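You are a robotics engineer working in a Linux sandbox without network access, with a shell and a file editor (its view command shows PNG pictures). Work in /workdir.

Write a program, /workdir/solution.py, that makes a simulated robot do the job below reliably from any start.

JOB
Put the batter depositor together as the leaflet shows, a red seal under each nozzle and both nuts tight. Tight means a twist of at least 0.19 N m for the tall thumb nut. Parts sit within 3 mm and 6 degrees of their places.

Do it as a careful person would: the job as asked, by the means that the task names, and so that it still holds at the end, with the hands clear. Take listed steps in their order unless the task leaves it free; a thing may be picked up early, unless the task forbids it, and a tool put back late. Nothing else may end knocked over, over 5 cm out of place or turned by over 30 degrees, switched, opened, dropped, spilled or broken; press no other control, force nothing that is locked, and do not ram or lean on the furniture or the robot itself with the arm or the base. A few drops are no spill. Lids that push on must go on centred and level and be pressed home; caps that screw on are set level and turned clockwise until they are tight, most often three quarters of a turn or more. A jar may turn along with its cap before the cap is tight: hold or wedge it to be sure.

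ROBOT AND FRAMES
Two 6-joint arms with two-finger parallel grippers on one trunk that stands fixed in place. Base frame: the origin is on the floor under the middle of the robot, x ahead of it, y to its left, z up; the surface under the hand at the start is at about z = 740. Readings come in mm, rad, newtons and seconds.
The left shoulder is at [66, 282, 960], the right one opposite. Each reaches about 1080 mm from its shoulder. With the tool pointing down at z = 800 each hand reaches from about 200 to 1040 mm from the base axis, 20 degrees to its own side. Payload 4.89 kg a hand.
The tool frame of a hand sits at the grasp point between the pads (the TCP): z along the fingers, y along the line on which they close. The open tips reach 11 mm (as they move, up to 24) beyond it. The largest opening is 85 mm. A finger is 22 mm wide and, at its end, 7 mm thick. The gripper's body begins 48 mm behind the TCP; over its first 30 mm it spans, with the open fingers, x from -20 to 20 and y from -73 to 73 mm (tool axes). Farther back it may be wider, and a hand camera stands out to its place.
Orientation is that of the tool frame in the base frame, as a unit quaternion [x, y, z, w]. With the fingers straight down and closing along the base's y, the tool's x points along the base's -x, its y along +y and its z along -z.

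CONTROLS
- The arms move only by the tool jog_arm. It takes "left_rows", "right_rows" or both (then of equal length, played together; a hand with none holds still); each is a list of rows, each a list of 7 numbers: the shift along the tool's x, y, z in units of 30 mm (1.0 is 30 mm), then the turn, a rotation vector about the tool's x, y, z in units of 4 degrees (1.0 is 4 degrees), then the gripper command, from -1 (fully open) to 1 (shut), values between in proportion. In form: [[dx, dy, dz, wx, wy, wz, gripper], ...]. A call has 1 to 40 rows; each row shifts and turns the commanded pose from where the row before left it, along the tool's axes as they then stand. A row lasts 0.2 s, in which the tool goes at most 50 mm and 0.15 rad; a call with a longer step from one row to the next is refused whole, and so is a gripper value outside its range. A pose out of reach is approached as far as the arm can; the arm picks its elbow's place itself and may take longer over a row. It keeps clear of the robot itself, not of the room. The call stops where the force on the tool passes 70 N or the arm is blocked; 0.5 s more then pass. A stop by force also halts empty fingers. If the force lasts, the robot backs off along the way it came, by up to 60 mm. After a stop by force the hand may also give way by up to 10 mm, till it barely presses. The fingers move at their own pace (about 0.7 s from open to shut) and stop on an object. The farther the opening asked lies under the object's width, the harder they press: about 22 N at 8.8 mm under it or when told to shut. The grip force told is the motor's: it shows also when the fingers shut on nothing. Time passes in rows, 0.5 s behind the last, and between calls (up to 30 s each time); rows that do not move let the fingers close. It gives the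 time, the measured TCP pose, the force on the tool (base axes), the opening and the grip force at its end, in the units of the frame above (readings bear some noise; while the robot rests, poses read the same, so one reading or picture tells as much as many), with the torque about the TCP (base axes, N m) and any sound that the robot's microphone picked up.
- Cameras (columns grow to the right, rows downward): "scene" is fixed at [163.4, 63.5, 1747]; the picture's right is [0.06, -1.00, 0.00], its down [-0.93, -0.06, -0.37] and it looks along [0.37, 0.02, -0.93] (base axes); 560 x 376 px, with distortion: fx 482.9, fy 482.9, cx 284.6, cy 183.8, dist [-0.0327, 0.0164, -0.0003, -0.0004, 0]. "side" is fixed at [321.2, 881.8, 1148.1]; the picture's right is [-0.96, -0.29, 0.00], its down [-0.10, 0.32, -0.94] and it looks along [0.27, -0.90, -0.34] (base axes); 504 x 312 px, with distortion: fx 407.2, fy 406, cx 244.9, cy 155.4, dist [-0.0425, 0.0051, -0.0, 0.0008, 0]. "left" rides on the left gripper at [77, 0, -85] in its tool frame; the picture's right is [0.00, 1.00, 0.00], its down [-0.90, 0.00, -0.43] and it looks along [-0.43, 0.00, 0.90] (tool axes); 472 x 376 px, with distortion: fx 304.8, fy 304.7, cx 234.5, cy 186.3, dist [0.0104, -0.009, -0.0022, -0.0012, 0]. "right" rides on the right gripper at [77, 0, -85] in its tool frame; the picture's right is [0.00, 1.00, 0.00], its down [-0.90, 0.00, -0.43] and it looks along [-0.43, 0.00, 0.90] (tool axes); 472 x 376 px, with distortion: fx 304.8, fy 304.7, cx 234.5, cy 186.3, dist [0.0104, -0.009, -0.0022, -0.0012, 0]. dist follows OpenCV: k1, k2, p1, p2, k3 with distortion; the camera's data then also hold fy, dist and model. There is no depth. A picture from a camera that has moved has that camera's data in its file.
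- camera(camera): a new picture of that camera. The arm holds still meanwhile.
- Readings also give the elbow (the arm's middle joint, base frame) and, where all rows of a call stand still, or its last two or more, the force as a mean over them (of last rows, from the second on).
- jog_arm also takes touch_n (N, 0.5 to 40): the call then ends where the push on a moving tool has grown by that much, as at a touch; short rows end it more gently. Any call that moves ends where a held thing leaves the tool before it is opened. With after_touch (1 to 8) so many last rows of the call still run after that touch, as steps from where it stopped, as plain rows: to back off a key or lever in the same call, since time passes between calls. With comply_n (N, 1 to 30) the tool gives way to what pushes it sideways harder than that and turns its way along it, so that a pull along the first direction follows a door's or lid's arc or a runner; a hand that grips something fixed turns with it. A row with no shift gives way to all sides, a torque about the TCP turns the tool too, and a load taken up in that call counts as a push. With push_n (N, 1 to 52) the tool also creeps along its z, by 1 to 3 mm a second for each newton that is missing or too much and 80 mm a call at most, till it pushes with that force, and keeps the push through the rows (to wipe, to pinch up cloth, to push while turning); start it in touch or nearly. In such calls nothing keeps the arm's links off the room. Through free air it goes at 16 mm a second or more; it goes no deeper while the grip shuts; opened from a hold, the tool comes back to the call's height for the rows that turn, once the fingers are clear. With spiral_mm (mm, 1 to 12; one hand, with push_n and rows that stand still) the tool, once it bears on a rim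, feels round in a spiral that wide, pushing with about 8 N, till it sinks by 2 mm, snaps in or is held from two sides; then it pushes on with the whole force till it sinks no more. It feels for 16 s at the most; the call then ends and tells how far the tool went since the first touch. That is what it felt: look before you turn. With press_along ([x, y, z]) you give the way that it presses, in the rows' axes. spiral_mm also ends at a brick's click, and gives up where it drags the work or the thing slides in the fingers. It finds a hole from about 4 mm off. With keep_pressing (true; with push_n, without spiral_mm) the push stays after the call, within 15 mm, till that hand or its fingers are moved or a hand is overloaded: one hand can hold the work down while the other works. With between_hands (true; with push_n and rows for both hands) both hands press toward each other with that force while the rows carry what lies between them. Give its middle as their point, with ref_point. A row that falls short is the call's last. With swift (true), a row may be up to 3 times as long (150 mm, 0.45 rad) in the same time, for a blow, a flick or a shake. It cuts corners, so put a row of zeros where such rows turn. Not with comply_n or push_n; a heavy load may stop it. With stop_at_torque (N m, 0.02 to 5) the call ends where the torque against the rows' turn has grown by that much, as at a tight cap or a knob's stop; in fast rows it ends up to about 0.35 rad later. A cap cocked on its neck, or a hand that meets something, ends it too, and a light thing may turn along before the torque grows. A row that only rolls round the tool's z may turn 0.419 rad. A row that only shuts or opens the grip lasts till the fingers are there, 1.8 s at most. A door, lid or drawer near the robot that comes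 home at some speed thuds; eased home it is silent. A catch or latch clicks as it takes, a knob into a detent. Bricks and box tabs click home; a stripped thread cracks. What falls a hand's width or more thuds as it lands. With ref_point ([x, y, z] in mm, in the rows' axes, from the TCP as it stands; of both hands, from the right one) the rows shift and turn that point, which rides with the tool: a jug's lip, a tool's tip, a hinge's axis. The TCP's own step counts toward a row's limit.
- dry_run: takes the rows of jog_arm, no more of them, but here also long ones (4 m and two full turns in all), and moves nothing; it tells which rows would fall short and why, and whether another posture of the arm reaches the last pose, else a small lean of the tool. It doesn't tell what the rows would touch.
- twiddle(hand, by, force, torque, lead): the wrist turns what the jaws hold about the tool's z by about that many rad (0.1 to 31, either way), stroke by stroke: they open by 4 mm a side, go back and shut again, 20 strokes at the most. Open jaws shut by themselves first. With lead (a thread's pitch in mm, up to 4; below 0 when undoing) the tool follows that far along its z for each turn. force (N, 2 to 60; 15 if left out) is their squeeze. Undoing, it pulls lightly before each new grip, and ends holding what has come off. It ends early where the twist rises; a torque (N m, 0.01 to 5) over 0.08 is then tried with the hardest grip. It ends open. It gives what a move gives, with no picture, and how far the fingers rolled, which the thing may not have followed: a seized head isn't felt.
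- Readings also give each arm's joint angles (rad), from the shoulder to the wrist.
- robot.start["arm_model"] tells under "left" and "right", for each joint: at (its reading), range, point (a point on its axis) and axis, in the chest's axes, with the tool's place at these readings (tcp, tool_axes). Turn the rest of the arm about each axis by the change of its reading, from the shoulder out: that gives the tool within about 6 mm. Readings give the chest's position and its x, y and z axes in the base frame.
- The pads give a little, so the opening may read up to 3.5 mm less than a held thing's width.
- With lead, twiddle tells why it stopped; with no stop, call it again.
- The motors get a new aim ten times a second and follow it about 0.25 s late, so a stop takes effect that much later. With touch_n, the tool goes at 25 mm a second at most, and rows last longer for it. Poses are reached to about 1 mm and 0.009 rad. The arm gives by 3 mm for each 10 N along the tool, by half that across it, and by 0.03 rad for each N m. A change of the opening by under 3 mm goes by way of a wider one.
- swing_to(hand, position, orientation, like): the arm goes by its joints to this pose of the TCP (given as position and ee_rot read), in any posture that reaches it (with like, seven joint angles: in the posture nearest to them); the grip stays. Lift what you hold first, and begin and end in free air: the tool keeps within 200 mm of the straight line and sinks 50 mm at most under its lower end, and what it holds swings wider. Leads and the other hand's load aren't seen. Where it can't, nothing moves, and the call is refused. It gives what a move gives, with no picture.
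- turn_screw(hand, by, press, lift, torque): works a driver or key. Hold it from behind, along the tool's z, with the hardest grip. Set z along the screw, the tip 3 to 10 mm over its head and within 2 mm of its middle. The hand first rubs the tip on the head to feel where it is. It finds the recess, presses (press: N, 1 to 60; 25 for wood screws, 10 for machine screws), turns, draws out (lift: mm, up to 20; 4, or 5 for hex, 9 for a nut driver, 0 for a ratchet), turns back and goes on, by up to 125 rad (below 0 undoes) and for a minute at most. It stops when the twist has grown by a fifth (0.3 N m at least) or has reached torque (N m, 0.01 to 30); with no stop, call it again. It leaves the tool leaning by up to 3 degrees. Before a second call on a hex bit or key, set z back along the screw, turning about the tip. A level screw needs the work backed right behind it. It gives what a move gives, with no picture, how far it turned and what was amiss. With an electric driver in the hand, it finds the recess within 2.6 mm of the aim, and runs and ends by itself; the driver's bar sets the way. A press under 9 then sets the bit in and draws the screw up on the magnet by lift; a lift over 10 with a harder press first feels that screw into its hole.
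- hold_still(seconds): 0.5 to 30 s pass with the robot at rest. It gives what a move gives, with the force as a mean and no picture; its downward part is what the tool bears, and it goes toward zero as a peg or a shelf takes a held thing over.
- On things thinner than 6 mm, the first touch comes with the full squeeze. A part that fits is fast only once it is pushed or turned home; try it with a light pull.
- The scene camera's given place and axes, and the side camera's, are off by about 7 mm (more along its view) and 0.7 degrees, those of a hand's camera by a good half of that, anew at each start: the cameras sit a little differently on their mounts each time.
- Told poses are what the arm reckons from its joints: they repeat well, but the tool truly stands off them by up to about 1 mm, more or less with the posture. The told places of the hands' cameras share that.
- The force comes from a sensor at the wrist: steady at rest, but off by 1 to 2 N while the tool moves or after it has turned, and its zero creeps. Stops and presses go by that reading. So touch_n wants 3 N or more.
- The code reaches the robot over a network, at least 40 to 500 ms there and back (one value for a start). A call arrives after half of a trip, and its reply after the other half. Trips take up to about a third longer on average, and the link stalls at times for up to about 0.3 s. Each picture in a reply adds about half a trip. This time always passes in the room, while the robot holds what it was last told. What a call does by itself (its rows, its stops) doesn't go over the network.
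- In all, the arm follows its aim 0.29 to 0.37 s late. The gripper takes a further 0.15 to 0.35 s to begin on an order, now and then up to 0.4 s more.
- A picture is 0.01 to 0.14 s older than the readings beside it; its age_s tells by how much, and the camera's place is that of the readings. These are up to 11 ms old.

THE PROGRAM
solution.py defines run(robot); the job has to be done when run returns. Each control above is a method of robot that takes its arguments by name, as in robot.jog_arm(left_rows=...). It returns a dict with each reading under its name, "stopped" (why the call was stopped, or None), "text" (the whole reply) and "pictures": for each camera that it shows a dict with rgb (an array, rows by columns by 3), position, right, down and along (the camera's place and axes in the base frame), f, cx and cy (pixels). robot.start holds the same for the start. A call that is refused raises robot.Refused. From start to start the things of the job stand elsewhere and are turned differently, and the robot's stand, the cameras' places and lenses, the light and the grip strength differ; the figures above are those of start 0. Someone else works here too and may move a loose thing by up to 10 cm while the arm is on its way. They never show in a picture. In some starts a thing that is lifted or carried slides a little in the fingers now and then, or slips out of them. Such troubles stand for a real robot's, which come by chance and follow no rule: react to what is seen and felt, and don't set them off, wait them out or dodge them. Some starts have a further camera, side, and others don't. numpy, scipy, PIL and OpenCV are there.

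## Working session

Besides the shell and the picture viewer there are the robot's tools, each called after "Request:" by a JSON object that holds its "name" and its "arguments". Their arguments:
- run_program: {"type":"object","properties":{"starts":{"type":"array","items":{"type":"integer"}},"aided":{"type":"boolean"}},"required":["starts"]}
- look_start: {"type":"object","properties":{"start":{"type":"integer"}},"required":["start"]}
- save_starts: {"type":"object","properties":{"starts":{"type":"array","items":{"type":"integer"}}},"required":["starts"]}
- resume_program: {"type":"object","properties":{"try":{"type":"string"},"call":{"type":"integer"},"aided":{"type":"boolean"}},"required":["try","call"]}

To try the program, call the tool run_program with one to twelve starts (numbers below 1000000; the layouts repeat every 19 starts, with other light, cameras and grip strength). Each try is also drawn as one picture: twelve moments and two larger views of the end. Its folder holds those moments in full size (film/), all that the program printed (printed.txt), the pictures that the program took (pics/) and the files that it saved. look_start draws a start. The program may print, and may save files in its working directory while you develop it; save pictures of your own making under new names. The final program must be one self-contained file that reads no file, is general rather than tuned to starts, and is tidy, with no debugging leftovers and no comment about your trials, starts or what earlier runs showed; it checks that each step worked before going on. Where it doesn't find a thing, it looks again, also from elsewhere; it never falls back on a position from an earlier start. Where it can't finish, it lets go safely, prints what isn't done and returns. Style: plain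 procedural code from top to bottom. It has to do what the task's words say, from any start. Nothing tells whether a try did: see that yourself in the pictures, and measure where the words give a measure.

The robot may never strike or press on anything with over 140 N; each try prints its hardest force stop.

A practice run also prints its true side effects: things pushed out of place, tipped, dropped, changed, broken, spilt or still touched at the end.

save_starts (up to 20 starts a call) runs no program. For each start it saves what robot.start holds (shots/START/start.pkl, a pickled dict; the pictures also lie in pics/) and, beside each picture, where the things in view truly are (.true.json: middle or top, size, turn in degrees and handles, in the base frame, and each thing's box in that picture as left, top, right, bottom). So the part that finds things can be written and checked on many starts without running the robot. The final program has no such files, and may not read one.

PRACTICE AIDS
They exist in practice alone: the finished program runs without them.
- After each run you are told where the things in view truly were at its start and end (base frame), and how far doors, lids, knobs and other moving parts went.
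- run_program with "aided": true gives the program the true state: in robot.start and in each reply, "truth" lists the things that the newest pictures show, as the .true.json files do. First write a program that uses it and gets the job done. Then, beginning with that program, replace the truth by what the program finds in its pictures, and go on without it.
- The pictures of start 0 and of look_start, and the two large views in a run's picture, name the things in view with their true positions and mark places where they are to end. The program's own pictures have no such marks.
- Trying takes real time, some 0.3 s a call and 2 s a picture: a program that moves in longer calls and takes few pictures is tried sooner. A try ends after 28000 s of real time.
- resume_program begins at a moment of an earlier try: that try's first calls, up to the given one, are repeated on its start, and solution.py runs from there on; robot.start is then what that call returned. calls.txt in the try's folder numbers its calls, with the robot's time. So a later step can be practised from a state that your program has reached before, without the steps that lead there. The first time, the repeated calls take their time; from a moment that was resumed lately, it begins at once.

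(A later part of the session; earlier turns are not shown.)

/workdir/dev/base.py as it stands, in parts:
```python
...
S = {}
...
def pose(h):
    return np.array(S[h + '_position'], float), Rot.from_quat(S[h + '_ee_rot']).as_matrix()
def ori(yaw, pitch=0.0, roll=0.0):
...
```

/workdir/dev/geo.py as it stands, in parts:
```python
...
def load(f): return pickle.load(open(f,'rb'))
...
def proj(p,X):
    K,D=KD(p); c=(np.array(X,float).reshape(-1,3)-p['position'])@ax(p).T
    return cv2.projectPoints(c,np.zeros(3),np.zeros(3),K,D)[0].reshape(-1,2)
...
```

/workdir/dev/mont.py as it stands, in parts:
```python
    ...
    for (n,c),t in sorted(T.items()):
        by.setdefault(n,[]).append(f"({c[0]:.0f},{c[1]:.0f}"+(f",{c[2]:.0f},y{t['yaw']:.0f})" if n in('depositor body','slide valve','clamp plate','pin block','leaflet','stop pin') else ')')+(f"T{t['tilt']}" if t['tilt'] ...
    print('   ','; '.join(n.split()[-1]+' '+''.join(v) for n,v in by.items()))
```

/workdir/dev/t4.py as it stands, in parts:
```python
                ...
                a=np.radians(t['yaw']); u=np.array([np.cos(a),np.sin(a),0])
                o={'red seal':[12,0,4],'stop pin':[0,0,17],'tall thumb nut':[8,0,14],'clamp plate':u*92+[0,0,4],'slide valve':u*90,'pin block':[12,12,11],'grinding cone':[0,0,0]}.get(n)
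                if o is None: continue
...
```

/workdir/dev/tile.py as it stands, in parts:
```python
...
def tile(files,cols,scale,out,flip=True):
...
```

View /workdir/dev/a.png

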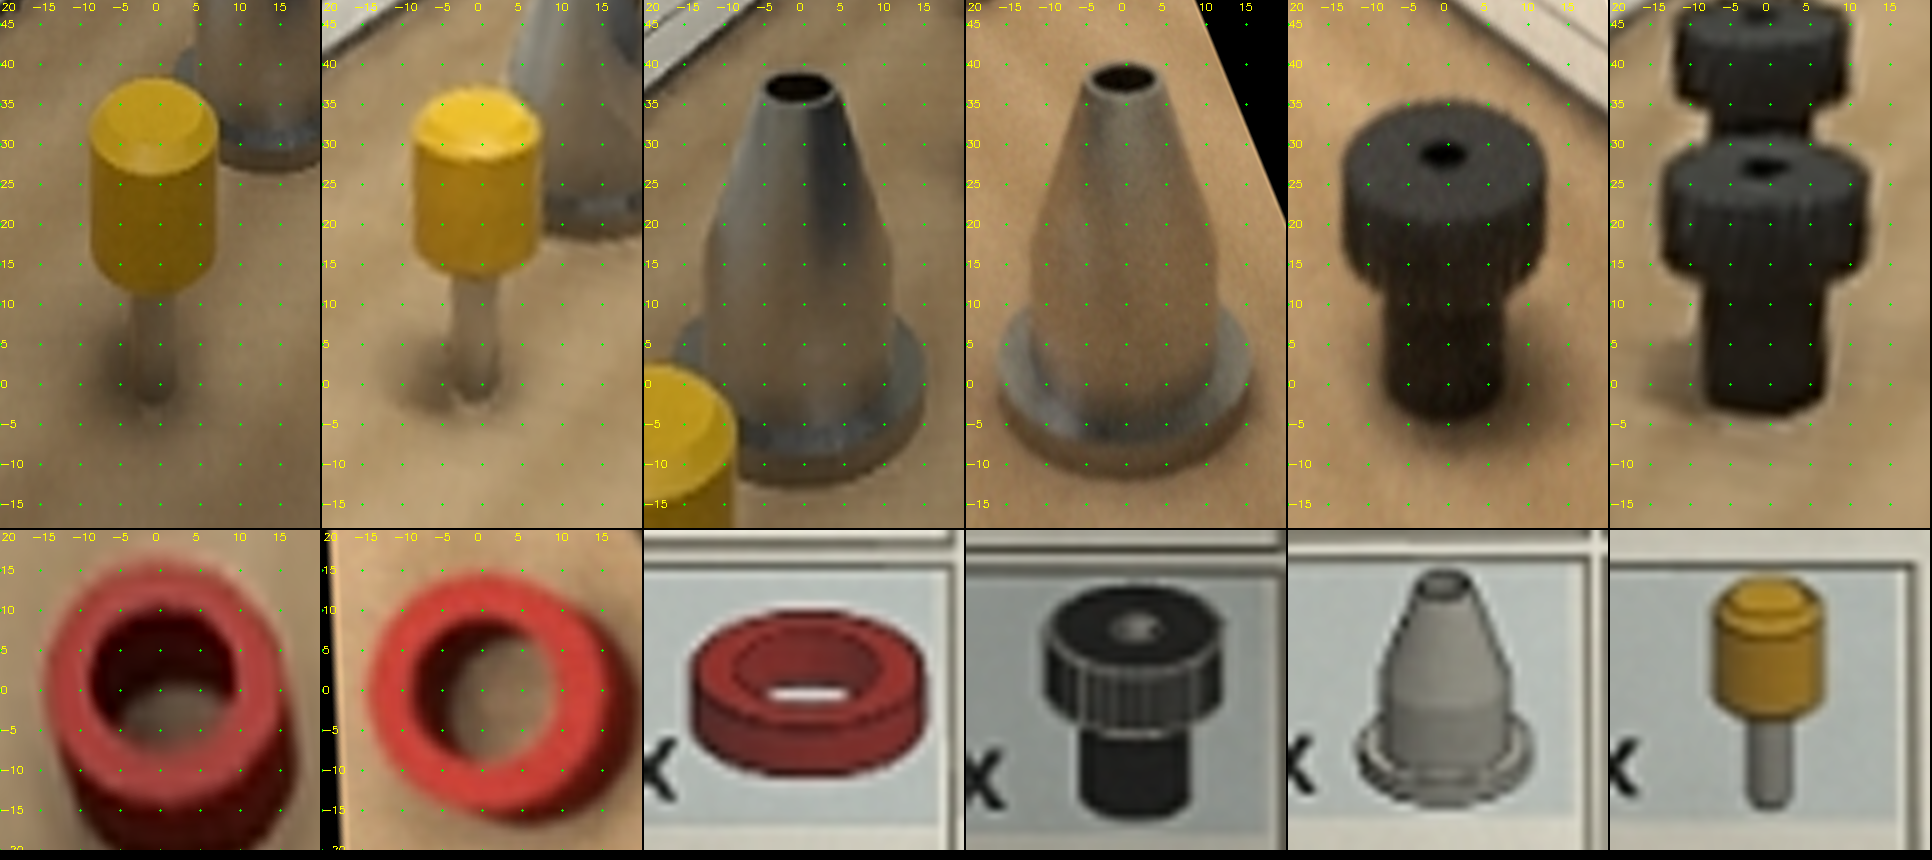

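```bash
cd /workdir; mkdir -p src; cat > src/10_shapes.py <<'E'
"""Puts the batter depositor together: valve, stop pin, seals, nozzles, clamp plate, nuts.

Lengths are in mm and angles in degrees. A pose is a 4 x 4 matrix in the base frame. A part's
own frame lies in the middle of its underside, with z up and x along its length.
"""
import itertools

import cv2
import numpy as np
from scipy.optimize import least_squares
from scipy.spatial.transform import Rotation

X, Y, Z = np.eye(3)
HANDS = ('left', 'right')
SIDE = {'left': 1, 'right': -1}
TABLE = 740.0
LENS = np.array([77.0, 0.0, -85.0])
GAZE = np.array([-0.431, 0.0, 0.902])

PORTS = (-63.0, -21.0, 21.0, 63.0)
STUDS = (-110.0, 110.0)
BODY_END, BORE_FLOOR, DECK, SPIGOT_TOP, STUD_TOP = 124.0, 50.0, 72.0, 88.0, 106.0
NOZZLE_SEAT, PLATE_SEAT, NUT_SEAT = 80.0, 83.0, 91.0
PIN_HOLE, VALVE_TIP, PIN_SEAT = 137.0, 152.0, 45.0
LEAFLET_LEAN = 55.0

# Outer profiles of the round parts, as (radius, height) from the foot upward.
PROFILES = {
    'seal': [(15, 0), (15, 8)],
    'pin': [(3, 0), (3, 17), (8, 17), (8, 33), (6, 35)],
    'nozzle': [(16, 0), (16, 3), (11.8, 3), (11.8, 16), (5, 38)],
    'nut': [(7.6, 0), (7.6, 18), (12.9, 18), (12.9, 28)],
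}

# A tone is a weighting of red, green and blue (the table's colour being 1, 1, 1) that rises
# toward the inside of an edge, and the level that its logarithm must pass there.
HOLE, DARK, RED, YELLOW, BLUE, GREY, ON_BLUE = range(7)
TONE_WEIGHTS = np.array([[-.4, -.35, -.25], [-.7, -.3, 0], [1, -1, 0], [0, 1, -1],
                         [-1, 0, 1], [-1, 0, 1], [1, 0, -.5]], np.float32)
TONE_LEVELS = np.array([-9, 0.7, 0.5, 0.7, 1.8, 0.2, -9], np.float32)

# What is known during a run: readings, camera corrections, the parts' poses, the progress.
state = {}


# ---------------------------------------------------------------- geometry

def turn(axis, angle):
    return Rotation.from_rotvec(np.radians(angle) * np.asarray(axis, float)).as_matrix()


def frame(position=(0, 0, 0), rotation=np.eye(3)):
    pose = np.eye(4)
    pose[:3, :3], pose[:3, 3] = rotation, position
    return pose


def inverse(pose):
    return np.linalg.inv(pose)


def apply(pose, points):
    return np.asarray(points, float) @ pose[:3, :3].T + pose[:3, 3]


def shifted(pose, shift):
    return frame(pose[:3, 3] + shift, pose[:3, :3])


def unit(vectors):
    return vectors / np.maximum(np.linalg.norm(vectors, axis=-1, keepdims=True), 1e-9)


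def heading(vector):
    return np.degrees(np.arctan2(vector[1], vector[0]))


def wrapped(angle):
    return (angle + 180) % 360 - 180


def distance(a, b):
    return np.linalg.norm(a[:3, 3] - b[:3, 3])


def angle_between(a, b):
    return np.degrees(Rotation.from_matrix(a[:3, :3].T @ b[:3, :3]).magnitude())


def tilt(pose):
    return np.degrees(np.arccos(np.clip(pose[2, 2], -1, 1)))


def grid(a, reach_a, b, reach_b, step):
    """Shifts along the directions a and b."""
    along_a, along_b = np.meshgrid(*(step * np.arange(-(reach // step), reach // step + 1)
                                     for reach in (reach_a, reach_b)))
    return np.outer(along_a, a) + np.outer(along_b, b)


# ---------------------------------------------------------------- edge models of the parts
# A model has a row for each edge point: place, direction, two normals, tone, and a flag.
# Without the flag the point borders a face (normals: the face's, and the way out of it);
# with it the point lies between two faces and shows only where it is on the silhouette.

def edge_rows(points, along, first, second, tone, silhouette):
    columns = np.broadcast_arrays(np.asarray(points, float), along, first, second)
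    return np.hstack([*columns, np.tile([tone, silhouette], (len(points), 1))])


def spokes(count, phase=0.0):
    angles = (np.arange(count) + phase) * 2 * np.pi / count
    return np.outer(np.cos(angles), X) + np.outer(np.sin(angles), Y)


def circle(x, z, radius, tone, outward=1, facing=1, count=24):
    out = spokes(count)
    return edge_rows(out * radius + [x, 0, z], np.cross(Z, out), Z * facing, out * outward, tone, 0)


def line(start, end, first, second, tone, count, silhouette=0):
    start, end = np.array(start, float), np.array(end, float)
    points = start + np.outer((np.arange(count) + 0.5) / count, end - start)
    return edge_rows(points, unit(end - start), first, second, tone, silhouette)


def rectangle(x0, x1, half_width, z, tone, count, end_count):
    return np.vstack(
        [line((x0, s * half_width, z), (x1, s * half_width, z), Z, s * Y, tone, count) for s in (1, -1)]
        + [line((x, -half_width, z), (x, half_width, z), Z, s * X, tone, end_count)
           for x, s in ((x0, -1), (x1, 1))])


def cuboid(centre, half, tone):
    rows = []
    for k, s, t in itertools.product(range(3), (1, -1), (1, -1)):
        along, first, second = np.roll(np.eye(3), k, axis=0) * [[1], [s], [t]]
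        middle = centre + (first + second) * half
        rows.append(line(middle - along * half, middle + along * half, first, second, tone, 5, 1))
    return np.vstack(rows)


def lathe(profile, tone, count=36):
    corners = np.array([(0, profile[0][1]), *profile, (0, profile[-1][1])], float)
    steps = np.diff(corners, axis=0)
    out = spokes(count)

    def normals(k, phase=0.0):
        return unit(spokes(count, phase) * steps[k, 1] - Z * steps[k, 0])

    rows = []
    for k in range(1, len(steps)):
        ring = out * corners[k, 0] + Z * corners[k, 1]
        if steps[k - 1, 0] * steps[k, 1] > steps[k - 1, 1] * steps[k, 0]:
            rows.append(edge_rows(ring, np.cross(Z, out), normals(k - 1), normals(k), tone, 1))
        side = out * steps[k, 0] + Z * steps[k, 1]
        for height in np.arange(1, steps[k, 1], 2.0):
            rows.append(edge_rows(ring + side * height / steps[k, 1], unit(side),
                                  normals(k, -0.5), normals(k, 0.5), tone, 1))
    return np.vstack(rows)


def body_model(covered=()):
    """The four mouths of the body: a spigot's, or that of the nozzle which covers it."""
    return np.vstack([circle(x, NOZZLE_SEAT + 38, 4.3, HOLE) if x in covered
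                      else circle(x, SPIGOT_TOP, 6, HOLE) for x in PORTS])


MODELS = {
    'seal': np.vstack([circle(0, z, radius, RED, outward, facing, 36)
                       for z, facing in ((8, 1), (0, -1)) for radius, outward in ((15, 1), (9.3, -1))]),
    'pin': lathe(PROFILES['pin'][2:], YELLOW),
    'nozzle': np.vstack([circle(0, 3, 16, GREY, count=40), circle(0, 3, 11.8, GREY, -1),
                         circle(0, 38, 4.3, HOLE)]),
    'nut': np.vstack([lathe(PROFILES['nut'], DARK), circle(0, 28, 3, HOLE, count=16),
                      circle(0, 0, 3, HOLE, facing=-1, count=16)]),
    'valve': np.vstack([circle(x, 12, 4.2, HOLE, count=16) for x in PORTS]
                       + [circle(PIN_HOLE, 12, 3.3, HOLE, count=16), rectangle(-110, 146, 7.1, 12, GREY, 32, 0),
                          cuboid(np.array([-139, 0, 14]), np.array([15, 13, 14]), DARK)]),
    'plate': np.vstack([circle(x, 8, 12.5, BLUE, -1) for x in PORTS]
                       + [circle(x, 8, 4, BLUE, -1, count=12) for x in STUDS]
                       + [rectangle(-124, 124, 19, 8, BLUE, 40, 6)]),
    'body': np.vstack([body_model(), rectangle(-BODY_END, BODY_END, 21.5, DECK, GREY, 12, 6)]),
    'block': np.vstack([circle(0, 22, 3.5, HOLE, count=16),
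                        cuboid(np.array([0, 0, 11]), np.array([25, 25, 11]), GREY)]),
    'leaflet': np.vstack([line((0, -210, 0), (0, 210, 0), Z, -X, GREY, 40)]
                         + [line((0, s * 210, 0), (150, s * 210, 0), Z, s * Y, GREY, 20) for s in (1, -1)]),
    'spigot': circle(0, 0, 6, HOLE, count=32),
    'pin hole': np.vstack([circle(0, 0, 3.3, HOLE), rectangle(-8, 11, 7.1, 0, GREY, 6, 0)]),
    'stud': lathe([(3, 2), (3, 14), (2.2, 15)], ON_BLUE),
}
E
cat > src/20_vision.py <<'E'


# ---------------------------------------------------------------- pictures

def tip_reach(width):
    """How far the finger tips reach beyond the grasp point at this opening."""
    return np.sqrt(57.15 ** 2 - (width / 2 - 5.9) ** 2) - 33.0


def camera_pose(view):
    return view['told'] @ state['mount'][view['hand']]


def project(view, points):
    local = apply(inverse(camera_pose(view)), points)
    depth = np.maximum(local[..., 2], 1.0)
    x, y = np.clip(local[..., 0] / depth, -1.6, 1.6), np.clip(local[..., 1] / depth, -1.6, 1.6)
    k1, k2, p1, p2, k3 = view['dist']
    r2 = x * x + y * y
    radial = 1 + r2 * (k1 + r2 * (k2 + r2 * k3))
    bent = np.stack([x * radial + 2 * p1 * x * y + p2 * (r2 + 2 * x * x),
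                     y * radial + p1 * (r2 + 2 * y * y) + 2 * p2 * x * y], axis=-1)
    return bent * view['focal'] + view['centre']


def sample(image, pixels):
    spots = pixels.reshape(-1, pixels.shape[-2], 2).astype(np.float32)
    return cv2.remap(image, spots, None, cv2.INTER_LINEAR).reshape(pixels.shape[:-1] + image.shape[2:])


def make_view(hand, picture, tool_pose, width):
    """A picture in linear light, relative to the table's colour, with the fingers masked."""
    axes = Rotation.from_matrix(np.array([picture[k] for k in ('right', 'down', 'along')]).T)
    view = {'hand': hand, 'tool': tool_pose, 'told': frame(picture['position'], axes.as_matrix()),
            'focal': np.array([picture['f'], picture.get('fy', picture['f'])]),
            'centre': np.array([picture['cx'], picture['cy']]), 'dist': picture.get('dist', np.zeros(5))}
    light = cv2.GaussianBlur((picture['rgb'].astype(np.float32) / 255) ** 2.2, (0, 0), 0.7)
    free = np.zeros(light.shape[:2], np.float32)
    free[3:-3, 3:-3] = 1
    tip, margin = tip_reach(width), 0.7 if hand in state['calibrated'] else 5.0
    for side in (1, -1):
        for half, thickness, back, front in ((11, 7.5, 38, 0), (8, 13, 38, 14), (14, 32, 55, 36)):
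            box = itertools.product((-half - margin, half + margin),
                                    (side * (width / 2 - margin), side * (width / 2 + thickness + margin)),
                                    (tip - back, tip - front + margin))
            corners = project(view, apply(tool_pose, list(box)))
            cv2.fillConvexPoly(free, cv2.convexHull(np.round(corners).astype(np.int32)), 0)
    red, green, blue = np.moveaxis(light, 2, 0)
    wood = (free > 0) & (red > 1.05 * green) & (red < 2.2 * green) & (green > 1.1 * blue) & (red > 1.45 * blue)
    if wood.mean() > 0.3 or not state['wood'][hand]:
        state['wood'][hand].append(np.median(light[wood if wood.mean() > 0.1 else free > 0], axis=0))
    light /= np.median(state['wood'][hand], axis=0)
    view.update(light=light, log=np.log(light + 0.03), free=free,
                level=cv2.GaussianBlur(light.mean(axis=2), (0, 0), 1.5) + 0.1,
                slope_x=cv2.Sobel(light, -1, 1, 0, scale=1 / 8), slope_y=cv2.Sobel(light, -1, 0, 1, scale=1 / 8))
    return view


# ---------------------------------------------------------------- matching models to pictures

def outline(view, kind, pose):
    """The edge points of a part that show from this camera: places, outward normals, tones."""
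    model = body_model(state['covered']) if kind == 'mouths' else MODELS[kind]
    eye = apply(inverse(pose), camera_pose(view)[:3, 3])
    sight = unit(eye - model[:, :3])
    first, second = np.sum(sight * model[:, 6:9], axis=1), np.sum(sight * model[:, 9:12], axis=1)
    shown = np.where(model[:, 13] > 0, first * second < 0, first > 0.2)
    model, sight = model[shown], sight[shown]
    normals = unit(np.cross(model[:, 3:6], sight))
    normals *= np.sign(np.sum(normals * (model[:, 9:12] + model[:, 6:9] * model[:, 13:]), axis=1))[:, None]
    if kind in PROFILES:
        radii, heights = np.array(PROFILES[kind], float).T
        steps = np.arange(-30.5, 31)
        rays = (model[:, :3] + 0.5 * normals * model[:, 13:])[:, None] + sight[:, None] * steps[:, None]
        inside = np.hypot(rays[..., 0], rays[..., 1]) < np.interp(rays[..., 2], heights, radii, 0, 0) - 0.1
        clear = ~np.any(inside & ((steps > 0) | (model[:, 13:] > 0)), axis=1)
        model, normals = model[clear], normals[clear]
    return apply(pose, model[:, :3]), normals @ pose[:3, :3].T, model[:, 12].astype(int)


def agreement(views, kind, pose, shifts=np.zeros((1, 3)), least=0.7):
    """How well the pictures show the part at each shift from this pose, from 0 to 1.

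    Where less than the share `least` of its edges is in sight, the rest counts against it.
    """
    total, seen, full = np.zeros(len(shifts)), np.zeros(len(shifts)), 1
    for view in views:
        points, normals, tones = outline(view, kind, pose)
        if not len(points):
            continue
        weights = TONE_WEIGHTS[tones]
        across = unit((normals @ camera_pose(view)[:3, :3])[:, :2])
        pixels = project(view, points + shifts[:, None])
        dx, dy = (np.sum(sample(view[k], pixels) * weights, axis=-1) for k in ('slope_x', 'slope_y'))
        floor = 0.03 * sample(view['level'], pixels) + 1e-6
        edge = -(dx * across[:, 0] + dy * across[:, 1]) / np.sqrt(dx * dx + dy * dy + floor * floor)
        inner = np.sum(sample(view['log'], pixels - 1.5 * across) * weights, axis=-1)
        free = sample(view['free'], pixels) > 0.99
        total += np.sum(free * edge * np.abs(edge) * np.clip(0.5 + 3 * (inner - TONE_LEVELS[tones]), 0, 1), axis=1)
        seen += free.sum(axis=1)
        full = max(full, len(points))
    return total / np.maximum(seen, least * full)


def best_match(views, kind, poses, shifts, least=0.7):
    scores = np.array([agreement(views, kind, pose, shifts, least) for pose in poses])
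    which, where = np.unravel_index(scores.argmax(), scores.shape)
    return shifted(poses[which], shifts[where]), scores.max()


def edge_offsets(view, points, across, tones, reach):
    """For each edge point, how many pixels outward the edge is seen, and how distinctly."""
    steps = np.arange(-reach - 0.75, reach + 1, 0.5)
    pixels = project(view, points)[:, None] + across[:, None] * steps[:, None]
    slope = (sample(view['slope_x'], pixels) * across[:, :1, None]
             + sample(view['slope_y'], pixels) * across[:, 1:, None])
    fall = -np.sum(slope * TONE_WEIGHTS[tones][:, None], axis=-1)
    rows = np.arange(len(points))
    peak = 2 + np.argmax((fall * np.exp(-0.5 * (steps / reach) ** 2))[:, 2:-2], axis=1)
    before, top, after = (fall[rows, peak + k] for k in (-2, 0, 2))
    offsets = steps[peak] + np.clip(0.5 * (after - before) / np.maximum(2 * top - before - after, 1e-6), -1, 1)
    strength = np.clip(top / (0.06 * sample(view['level'], pixels)[rows, peak] + 1e-6), 0, 1)
    return offsets, strength * (top >= np.maximum(before, after)) * (sample(view['free'], pixels).min(axis=1) > 0.99)


def refine(views, kind, pose, freedom, axes=np.eye(3), pivot=None, reaches=(4, 3, 2, 2, 2)):
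    """Draws the model onto the edges seen.

    `freedom` tells how far the part may have moved along, and turned about, the given axes.
    """
    pivot = pose[:3, 3] if pivot is None else pivot
    spread = np.concatenate([freedom[:3], np.radians(freedom[3:]), np.full(len(TONE_LEVELS), 0.3)])
    change, moved = np.zeros(len(spread)), pose
    for reach in reaches:
        rows, offsets, strengths = [], [], []
        for view in views:
            points, normals, tones = outline(view, kind, moved)
            if not len(points):
                continue
            camera = camera_pose(view)
            across = (normals @ camera[:3, :3])[:, :2]
            depth = np.maximum(apply(inverse(camera), points)[:, 2], 1.0)
            gain = normals * (view['focal'][0] / depth / np.linalg.norm(across, axis=1))[:, None]
            rows.append(np.hstack([gain @ axes, np.cross(points - pivot, gain) @ axes,
                                   np.eye(len(TONE_LEVELS))[tones]]) * spread)
            offset, strength = edge_offsets(view, points, unit(across), tones, reach)
            offsets.append(offset)
            strengths.append(strength)
        if not rows:
            break
        rows, strengths = np.vstack(rows), np.concatenate(strengths)
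        wanted = np.concatenate(offsets) + rows[:, :6] @ change[:6]
        for scale in (reach, reach / 2, reach / 4):
            weighted = rows.T * strengths / (1 + ((wanted - rows @ change) / scale) ** 2)
            change = np.linalg.solve(weighted @ rows + np.eye(len(spread)), weighted @ wanted)
        shift, spin = (change * spread)[:6].reshape(2, 3) @ axes.T
        moved = frame(pivot + shift, Rotation.from_rotvec(spin).as_matrix()) @ frame(-pivot) @ pose
    return moved


def in_sight(views, point):
    return [view for view in views if sample(view['free'], project(view, [point]))[0] > 0.99]


def blobs(view, tone, height, radius, threshold):
    """Places at this height above the table where a patch of the tone stands out, the clearest first."""
    step, half = 2.0, 200
    eye = camera_pose(view)
    middle = eye[:3, 3] + eye[:3, 2] * (TABLE + height - eye[2, 3]) / min(eye[2, 2], -0.5)
    middle[2] = TABLE + height
    places = (middle + grid(X, half * step, Y, half * step, step)).reshape(2 * half + 1, -1, 3)
    pixels = project(view, places)
    shade = sample(view['log'] @ TONE_WEIGHTS[tone], pixels)
    inner, outer = (cv2.GaussianBlur(shade, (0, 0), k * radius / step) for k in (0.55, 1.2))
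    contrast = (inner - outer) * (sample(view['free'], pixels) > 0.99) * (inner > TONE_LEVELS[tone] - 0.3)
    peaks = (contrast > threshold) & (contrast == cv2.dilate(contrast, np.ones((11, 11))))
    return places[peaks][np.argsort(-contrast[peaks])][:40]
E
cat > dev/off.py <<'E'
import glob, json, pickle, sys, time
src=''.join(open(f).read() for f in sorted(glob.glob('/workdir/src/[0-9]*.py')))
exec(compile(src,'sol','exec'))
np.set_printoptions(suppress=True, precision=2, linewidth=200)
from geo import load, cat
NM={'depositor body':'body','slide valve':'valve','stop pin':'pin','red seal':'seal','steel nozzle':'nozzle','clamp plate':'plate','tall thumb nut':'nut','pin block':'block'}
def truth(s):
    T={}
    for f in glob.glob(f'/workdir/shots/{s}/pics/*.true.json'):
        for t in json.load(open(f))['things']: T[(NM.get(t['name'],t['name']),tuple(t['centre']))]=t
    return [(n,np.array(c),t['yaw']) for (n,c),t in T.items()]
def reset():
    state.clear(); state.update(mount={h:np.eye(4) for h in HANDS},calibrated={},wood={h:[] for h in HANDS},covered=set())
def oldview(f,h):
    d=load(f);S=d['S']
    v=make_view(h,d['pic'],frame(S[h+'_position'],Rotation.from_quat(S[h+'_ee_rot']).as_matrix()),S[h+'_width']); v['rgb']=d['pic']['rgb']; return v
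def draw(view,items,scale=2,crop=None,text=''):
    im=cv2.resize(view['rgb'][...,::-1],None,fx=scale,fy=scale,interpolation=cv2.INTER_CUBIC)
    for c in cv2.findContours((view['free']<.5).astype(np.uint8),cv2.RETR_LIST,cv2.CHAIN_APPROX_SIMPLE)[0]: cv2.polylines(im,[((c+.5)*scale).astype(np.int32)],True,(120,60,0))
    Q=[]
    for kind,pose in items:
        q=(project(view,outline(view,kind,pose)[0])+.5)*scale-.5;Q+=list(q)
        for x,y in q.round().astype(int): cv2.rectangle(im,(x,y),(x+(scale>2),y+(scale>2)),(0,255,0),-1)
    if crop:
        c=np.mean(Q,0) if Q else (0,0); im=cv2.getRectSubPix(im,(crop,crop),(round(c[0])-.5,round(c[1])-.5))
    im=im[::-1,::-1].copy()
    cv2.putText(im,text,(3,12),0,0.42,(0,0,0),3);cv2.putText(im,text,(3,12),0,0.42,(0,255,255))
    return im
E
cat > src/30_find.py <<'E'


# ---------------------------------------------------------------- finding things on the table

# The patch that gives each thing away: tone, height, radius, least contrast.
MARKS = {'seal': (RED, 6, 17, 0.12), 'pin': (YELLOW, 26, 9, 0.25), 'nozzle': (GREY, 3, 20, 0.03),
         'nut': (DARK, 20, 14, 0.3), 'block': (HOLE, 22, 3.5, 0.15), 'valve': (HOLE, 12, 4.2, 0.15),
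         'body': (HOLE, SPIGOT_TOP, 6, 0.25), 'plate': (ON_BLUE, 6, 11, 0.2)}
COUNTS = {'body': 1, 'valve': 1, 'plate': 1, 'block': 1, 'seal': 4, 'pin': 1, 'nut': 2, 'nozzle': 4}
FLAT = np.array([10, 10, 0, 0, 0, 5.0])


def guesses(view, kind):
    """Rough poses at which this picture may show such a thing standing on the table."""
    places = blobs(view, *MARKS[kind]) * [1, 1, 0] + TABLE * Z
    if kind not in ('body', 'valve', 'plate'):
        return [frame(place) for place in places]
    poses = []
    for a, b in itertools.permutations(places, 2):
        if abs(np.linalg.norm(b - a) - 84) < 6 and np.linalg.norm(places - (a + b) / 2, axis=1).min() < 4:
            middle = (a + b) / 2 + 21 * unit(b - a)
            poses += [frame(middle, turn(Z, heading(b - a) + flip)) for flip in ((0, 180) if kind == 'valve' else (0,))]
    return poses


def sightings(views, kind):
    """All things of this kind that the pictures show, as (score, pose), the best first."""
    rough = []
    for view in views:
        for guess in guesses(view, kind):
            pose, score = best_match([view], kind, [guess], grid(X, 12, Y, 12, 1.5))
            if score > 0.25:
                rough.append((score, pose))
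    found = []
    for score, pose in sorted(rough, key=lambda item: -item[0]):
        if all(distance(pose, other) > 15 for _, other in found):
            near = in_sight(views, apply(pose, MARKS[kind][1] * Z))
            scores = sorted(best_match([view], kind, [pose], grid(X, 3, Y, 3, 1))[1] for view in near)
            if scores:
                found.append((np.mean(scores[-3:]), refine(near, kind, pose, FLAT)))
    return sorted(found, key=lambda item: -item[0])


def find_leaflet(views):
    lean = turn(Y, -LEAFLET_LEAN)
    pose, _ = best_match(views, 'leaflet', [frame([860, -60, TABLE + 2], lean)], grid(X, 180, Y, 260, 4))
    pose = refine(views, 'leaflet', pose, FLAT)
    return pose, agreement(views, 'leaflet', pose)[0]


def solve_mount(hand, views, body):
    """Finds how the hand's camera really sits, from pictures of the four spigots.

    Returns the misfit in pixels and the body's pose as this arm reckons it.
    """
    mouths = np.array([[x, 0, SPIGOT_TOP] for x in PORTS])

    def unpack(values):
        state['mount'][hand] = frame(values[:3], Rotation.from_rotvec(values[3:6], degrees=True).as_matrix())
        return shifted(body @ frame(rotation=turn(Z, values[9])), values[6:9])

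    def misfit(values, seen):
        places = apply(unpack(values), mouths)
        errors = [project(view, places[k]) - pixel for view, k, pixel in seen]
        return np.concatenate([*errors, values[:3] / 40, values[3:6] / 4, values[8:9] / 4])

    values, error = np.zeros(10), np.inf
    for reach in (18, 3):
        pose, seen = unpack(values), []
        for view in views:
            match, _ = best_match([view], 'mouths', [pose], grid(X, reach, Y, reach, 1.0))
            for k, place in enumerate(apply(match, mouths)):
                mouth, _ = best_match([view], 'spigot', [frame(place)], grid(X, 5, Y, 5, 0.5))
                mouth = refine([view], 'spigot', mouth, np.array([5, 5, 0, 0, 0, 0.0]), reaches=(2, 2))
                if agreement([view], 'spigot', mouth, least=1)[0] > 0.7:
                    seen.append((view, k, project(view, mouth[:3, 3])))
        if len(seen) < 3 * len(views):
            return np.inf, unpack(np.zeros(10))
        result = least_squares(misfit, values, args=(seen,), loss='soft_l1', f_scale=0.3)
        values, error = result.x, np.percentile(np.abs(result.fun), 90)
    return error, unpack(values)
E
cat > dev/t5.py <<'E'
from off import *
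IM=[]
for s in map(int,sys.argv[1:]):
    reset(); d=f'../runs/007_start{s}/'; T=truth(s)
    sv=lambda:[oldview(d+f'sv_{h}_{k}.pkl',h) for k in range(6) for h in HANDS]
    V=sv(); t0=time.time()
    f=sightings([V[3]],'body')+sightings([V[8]],'body'); f.sort(key=lambda x:-x[0]); body=f[0][1]; print('==',s,'body',[round(x[0],2) for x in f],end=' ')
    for h in HANDS:
        e,b=solve_mount(h,[oldview(d+f'cal_{h}_{k:02d}.pkl',h) for k in range(7)],body); state['calibrated'][h]=b
        print('|',round(e,2),state['mount'][h][:3,3],b[:3,3],round(heading(b[:3,0]),2),end=' ')
    print()
    V=sv(); out=''
    for kind in COUNTS:
        f=sightings(V,kind); out+=' '+kind+':'
        for sc,p in f[:COUNTS[kind]+2]:
            dd=min([np.hypot(*(c-p[:3,3])[:2]) for n,c,y in T if n==kind]+[999])
            out+=' %.2f'%sc+('' if dd<1.6 else '(e%.0f)'%dd if dd<10 else '[X %.0f,%.0f]'%tuple(p[:2,3]))
    p,sc=find_leaflet([V[4],V[5],V[6],V[7]])
    print(out,'leaf',p[:2,3],round(sc,2),'t%.0f'%(time.time()-t0))
E
cd dev; python3 t5.py 1 2 3 5 8 10 > o1 2>&1 & cd /workdir/dev; python3 t5.py 11 12 15 16 17 18 > o2 2>&1; wait; cat o1 o2 | sed 's/np.float64//g'
```

```text
== 1 body [(0.98), (0.89), (0.74), (0.72), (0.67), (0.49)] | 0.39 [-3.75  1.07  9.11] [606.15  23.45 739.68] 92.66 | 0.22 [ 0.36  1.23 -1.49] [606.44  24.15 740.36] 92.58 
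 body: 0.98 0.75[X 608,-18] 0.72[X 604,66] valve: 0.96 0.66[X 495,-178] 0.64[X 495,-94] plate: 0.99 0.87[X 331,93] 0.68[X 414,104] block: 0.96 0.70[X 600,89] 0.53[X 699,-481] seal: 0.99 0.99 0.99 0.99 0.22[X 694,-496] 0.19[X 693,-550] pin: 0.96 0.67[X 692,-484] 0.62[X 697,-533] nut: 0.97 0.96 0.60[X 493,-663] 0.52[X 519,-506] nozzle: 0.90 0.76 0.76 0.71 0.50[X 807,-673] 0.44[X 478,113] leaf [781.79  -1.66] 0.85 t26
== 2 body [(0.99), (0.92), (0.83), (0.75), (0.42), (0.41)] | 0.19 [ 5.71 -0.16  0.68] [779.87  60.52 739.36] -80.86 | 0.28 [-3.7   0.65  6.29] [779.84  60.19 739.6 ] -81.17 
 body: 0.84 0.74[X 786,19] 0.67[X 774,102] valve: 0.95 0.60[X 806,-254] 0.58[X 772,-331] plate: 0.97 0.67[X 413,167] 0.62[X 489,131] block: 0.95 0.58[X 1071,20] 0.56[X 968,92] seal: 0.99 0.99 0.99 0.99 0.25[X 797,-495] 0.16[X 792,-549] pin: 0.97 0.69[X 791,-486] 0.65[X 795,-532] nut: 0.97 0.97 0.72[X 622,-506] 0.61[X 595,-661] nozzle: 0.87 0.87 0.81 0.78 0.40[X 899,101] 0.39[X 909,-178] leaf [883.24  -1.69] 0.94 t23
== 3 body [(0.97), (0.94), (0.9), (0.72), (0.71), (0.7)] | 0.27 [-0.22 -3.36  2.37] [665.43   0.31 739.64] -90.04 | 0.3 [ 3.06  4.21 -9.97] [665.82  -0.24 740.2 ] -89.88 
 body: 0.98 0.85[X 665,42] 0.73[X 665,-42] valve: 0.92 0.60[X 427,-257] 0.55[X 492,-310] plate: 0.90 0.68[X 429,163] 0.67[X 509,141] block: 0.89 0.67[X 672,57] 0.63[X 750,-534] seal: 0.99 0.99 0.99 0.99 0.44[X 752,657] 0.30[X 759,-591] pin: 0.96 0.59[X 670,654] 0.57[X 744,-536] nut: 0.96 0.96 0.70[X 580,-554] 0.63[X 547,-719] nozzle: 0.86 0.85 0.84 0.66(e2) 0.42[X 843,88] 0.42[X 736,-633] leaf [826.36 -15.05] 0.95 t23
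Traceback (most recent call last):
  File "/workdir/dev/t5.py", line 7, in <module>
    f=sightings([V[3]],'body')+sightings([V[8]],'body'); f.sort(key=lambda x:-x[0]); body=f[0][1]; print('==',s,'body',[round(x[0],2) for x in f],end=' ')
                                                                                          ~^^^
IndexError: list index out of range
== 11 body [(0.32), (0.26)] | inf [0. 0. 0.] [ 913.78 -215.97  740.  ] 91.98 | inf [0. 0. 0.] [ 913.78 -215.97  740.  ] 91.98 
 body: 0.92(e2) 0.69[X 823,-97] 0.66[X 801,-16] valve: 0.93(e3) 0.71[X 632,-374] 0.61[X 629,-290] plate: 0.99(e5) 0.69[X 529,237] 0.67[X 569,163] block: 0.95(e4) 0.61[X 843,-700] 0.50[X 950,9] seal: 0.99(e5) 0.99(e5) 0.99(e5) 0.99(e5) 0.43[X 848,602] pin: 0.95(e4) 0.46[X 640,-710] 0.31[X 781,587] nut: 0.98(e2) 0.97(e2) 0.70[X 674,-605] 0.49[X 624,-191] nozzle: 0.87(e2) 0.76(e3) 0.73(e3) 0.50(e5) 0.44[X 873,148] 0.43[X 941,0] leaf [925.4 -96.2] 0.56 t24
== 12 body [(0.34), (0.29)] | inf [0. 0. 0.] [ 914.51 -208.42  740.  ] 92.36 | inf [0. 0. 0.] [ 914.51 -208.42  740.  ] 92.36 
 body: 0.97(e6) 0.70[X 787,-3] 0.68[X 787,-88] valve: 0.92(e5) 0.64[X 667,-216] 0.60[X 672,-300] plate: 0.97(e5) 0.77[X 643,95] 0.72[X 612,17] block: 0.94(e5) 0.55[X 846,-698] 0.53[X 965,1] seal: 0.99(e5) 0.99(e5) 0.99(e5) 0.99(e5) 0.42[X 853,609] pin: 0.95(e5) 0.46[X 644,-708] 0.27[X 791,596] nut: 0.97(e4) 0.96(e5) 0.77[X 675,-602] 0.50[X 679,-401] nozzle: 0.91(e6) 0.76(e6) 0.67(e5) 0.65(e5) 0.43[X 880,152] 0.40[X 664,152] leaf [ 938.46 -101.99] 0.95 t24
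== 15 body [(0.95), (0.76), (0.74), (0.55), (0.43), (0.38), (0.28), (0.27), (0.26)] | 0.17 [-0.58 -1.19 -3.63] [ 615.89 -149.55  740.03] 90.18 | 0.25 [ 3.07 -1.12  1.32] [ 615.37 -149.64  740.41] 90.31 
 body: 0.89 0.77[X 616,-107] 0.67[X 616,-191] valve: 0.98(e3) 0.71[X 505,-378] 0.66[X 588,-388] plate: 1.00 0.68[X 464,-9] 0.62[X 406,51] block: 0.91(e2) 0.70[X 615,-169] 0.56[X 696,-691] seal: 0.99 0.99(e2) 0.99 0.99(e2) 0.42[X 699,-696] 0.41[X 705,508] pin: 0.96 0.64[X 694,-685] 0.31[X 1006,-402] nut: 0.97(e2) 0.96 0.66[X 525,-702] 0.54[X 697,-684] nozzle: 0.85 0.81 0.64 0.63(e2) 0.44[X 695,-679] 0.39[X 806,-381] leaf [ 783.1  -205.07] 0.67 t24
== 16 body [(0.97), (0.86), (0.78), (0.77), (0.71), (0.41), (0.39), (0.39), (0.31), (0.3), (0.3)] | 0.24 [-3.05 -2.38  0.09] [ 664.95 -149.76  740.37] -89.79 | 0.21 [-1.6   0.18  1.43] [ 665.17 -149.9   740.23] -89.98 
 body: 0.98 0.78[X 665,-108] 0.71[X 665,-192] valve: 0.93 0.69[X 533,-394] 0.58[X 530,-311] plate: 0.99 0.74[X 409,104] 0.73[X 478,55] block: 0.88 0.72[X 673,-171] 0.70[X 747,-691] seal: 0.99 0.99 0.99 0.98 0.44[X 754,508] 0.42[X 749,-755] pin: 0.95 0.61[X 749,-734] 0.55[X 748,-683] nut: 0.96 0.96 0.64[X 893,648] 0.57[X 571,-703] nozzle: 0.82 0.79 0.69 0.66 0.42[X 742,-679] 0.40[X 359,139] leaf [ 831.42 -192.46] 0.76 t23
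== 17 body [(0.97), (0.76), (0.72), (0.52)] | 0.3 [ 3.49 -2.05 -1.99] [657.04 105.29 740.06] -90.11 | 0.3 [ 4.37 -3.26 -1.08] [657.27 104.67 740.86] -90.02 
 body: 0.92 0.77[X 658,147] 0.71[X 657,63] valve: 0.93 0.65[X 517,-159] 0.62[X 442,-197] plate: 0.97 0.70[X 390,149] 0.61[X 473,158] block: 0.95 0.74[X 663,131] 0.73[X 663,81] seal: 0.99 0.99 0.99 0.99 0.31[X 748,-446] 0.20[X 747,-495] pin: 0.96 0.62[X 744,-435] 0.57[X 743,-485] nut: 0.97 0.96 0.65[X 570,-455] 0.64[X 548,-614] nozzle: 0.88 0.86(e2) 0.81 0.68 0.43[X 849,-702] 0.42[X 745,-430] leaf [832.66  50.42] 0.93 t23
== 18 body [(0.97), (0.91), (0.91), (0.79), (0.71), (0.67), (0.29)] | 0.56 [-0.38  0.49 -1.  ] [606.29 -64.77 739.84] 87.28 | 0.28 [-4.29 -0.32  6.37] [606.95 -64.48 740.44] 87.16 
 body: 0.98 0.76[X 605,-106] 0.64[X 609,-22] valve: 0.96 0.70[X 394,-448] 0.62[X 461,-397] plate: 0.99 0.77[X 494,72] 0.69[X 494,-12] block: 0.91 0.58[X 699,-639] 0.53[X 608,31] seal: 0.99 0.99 0.99 0.99 0.40[X 702,557] 0.38[X 700,-695] pin: 0.96 0.70[X 695,-637] 0.63[X 692,-686] nut: 0.96 0.96 0.61[X 524,-653] 0.57[X 696,-635] nozzle: 0.90 0.89 0.85 0.75 0.46[X 694,-630] 0.43[X 694,-679] leaf [ 782.14 -155.1 ] 0.79 t24
```

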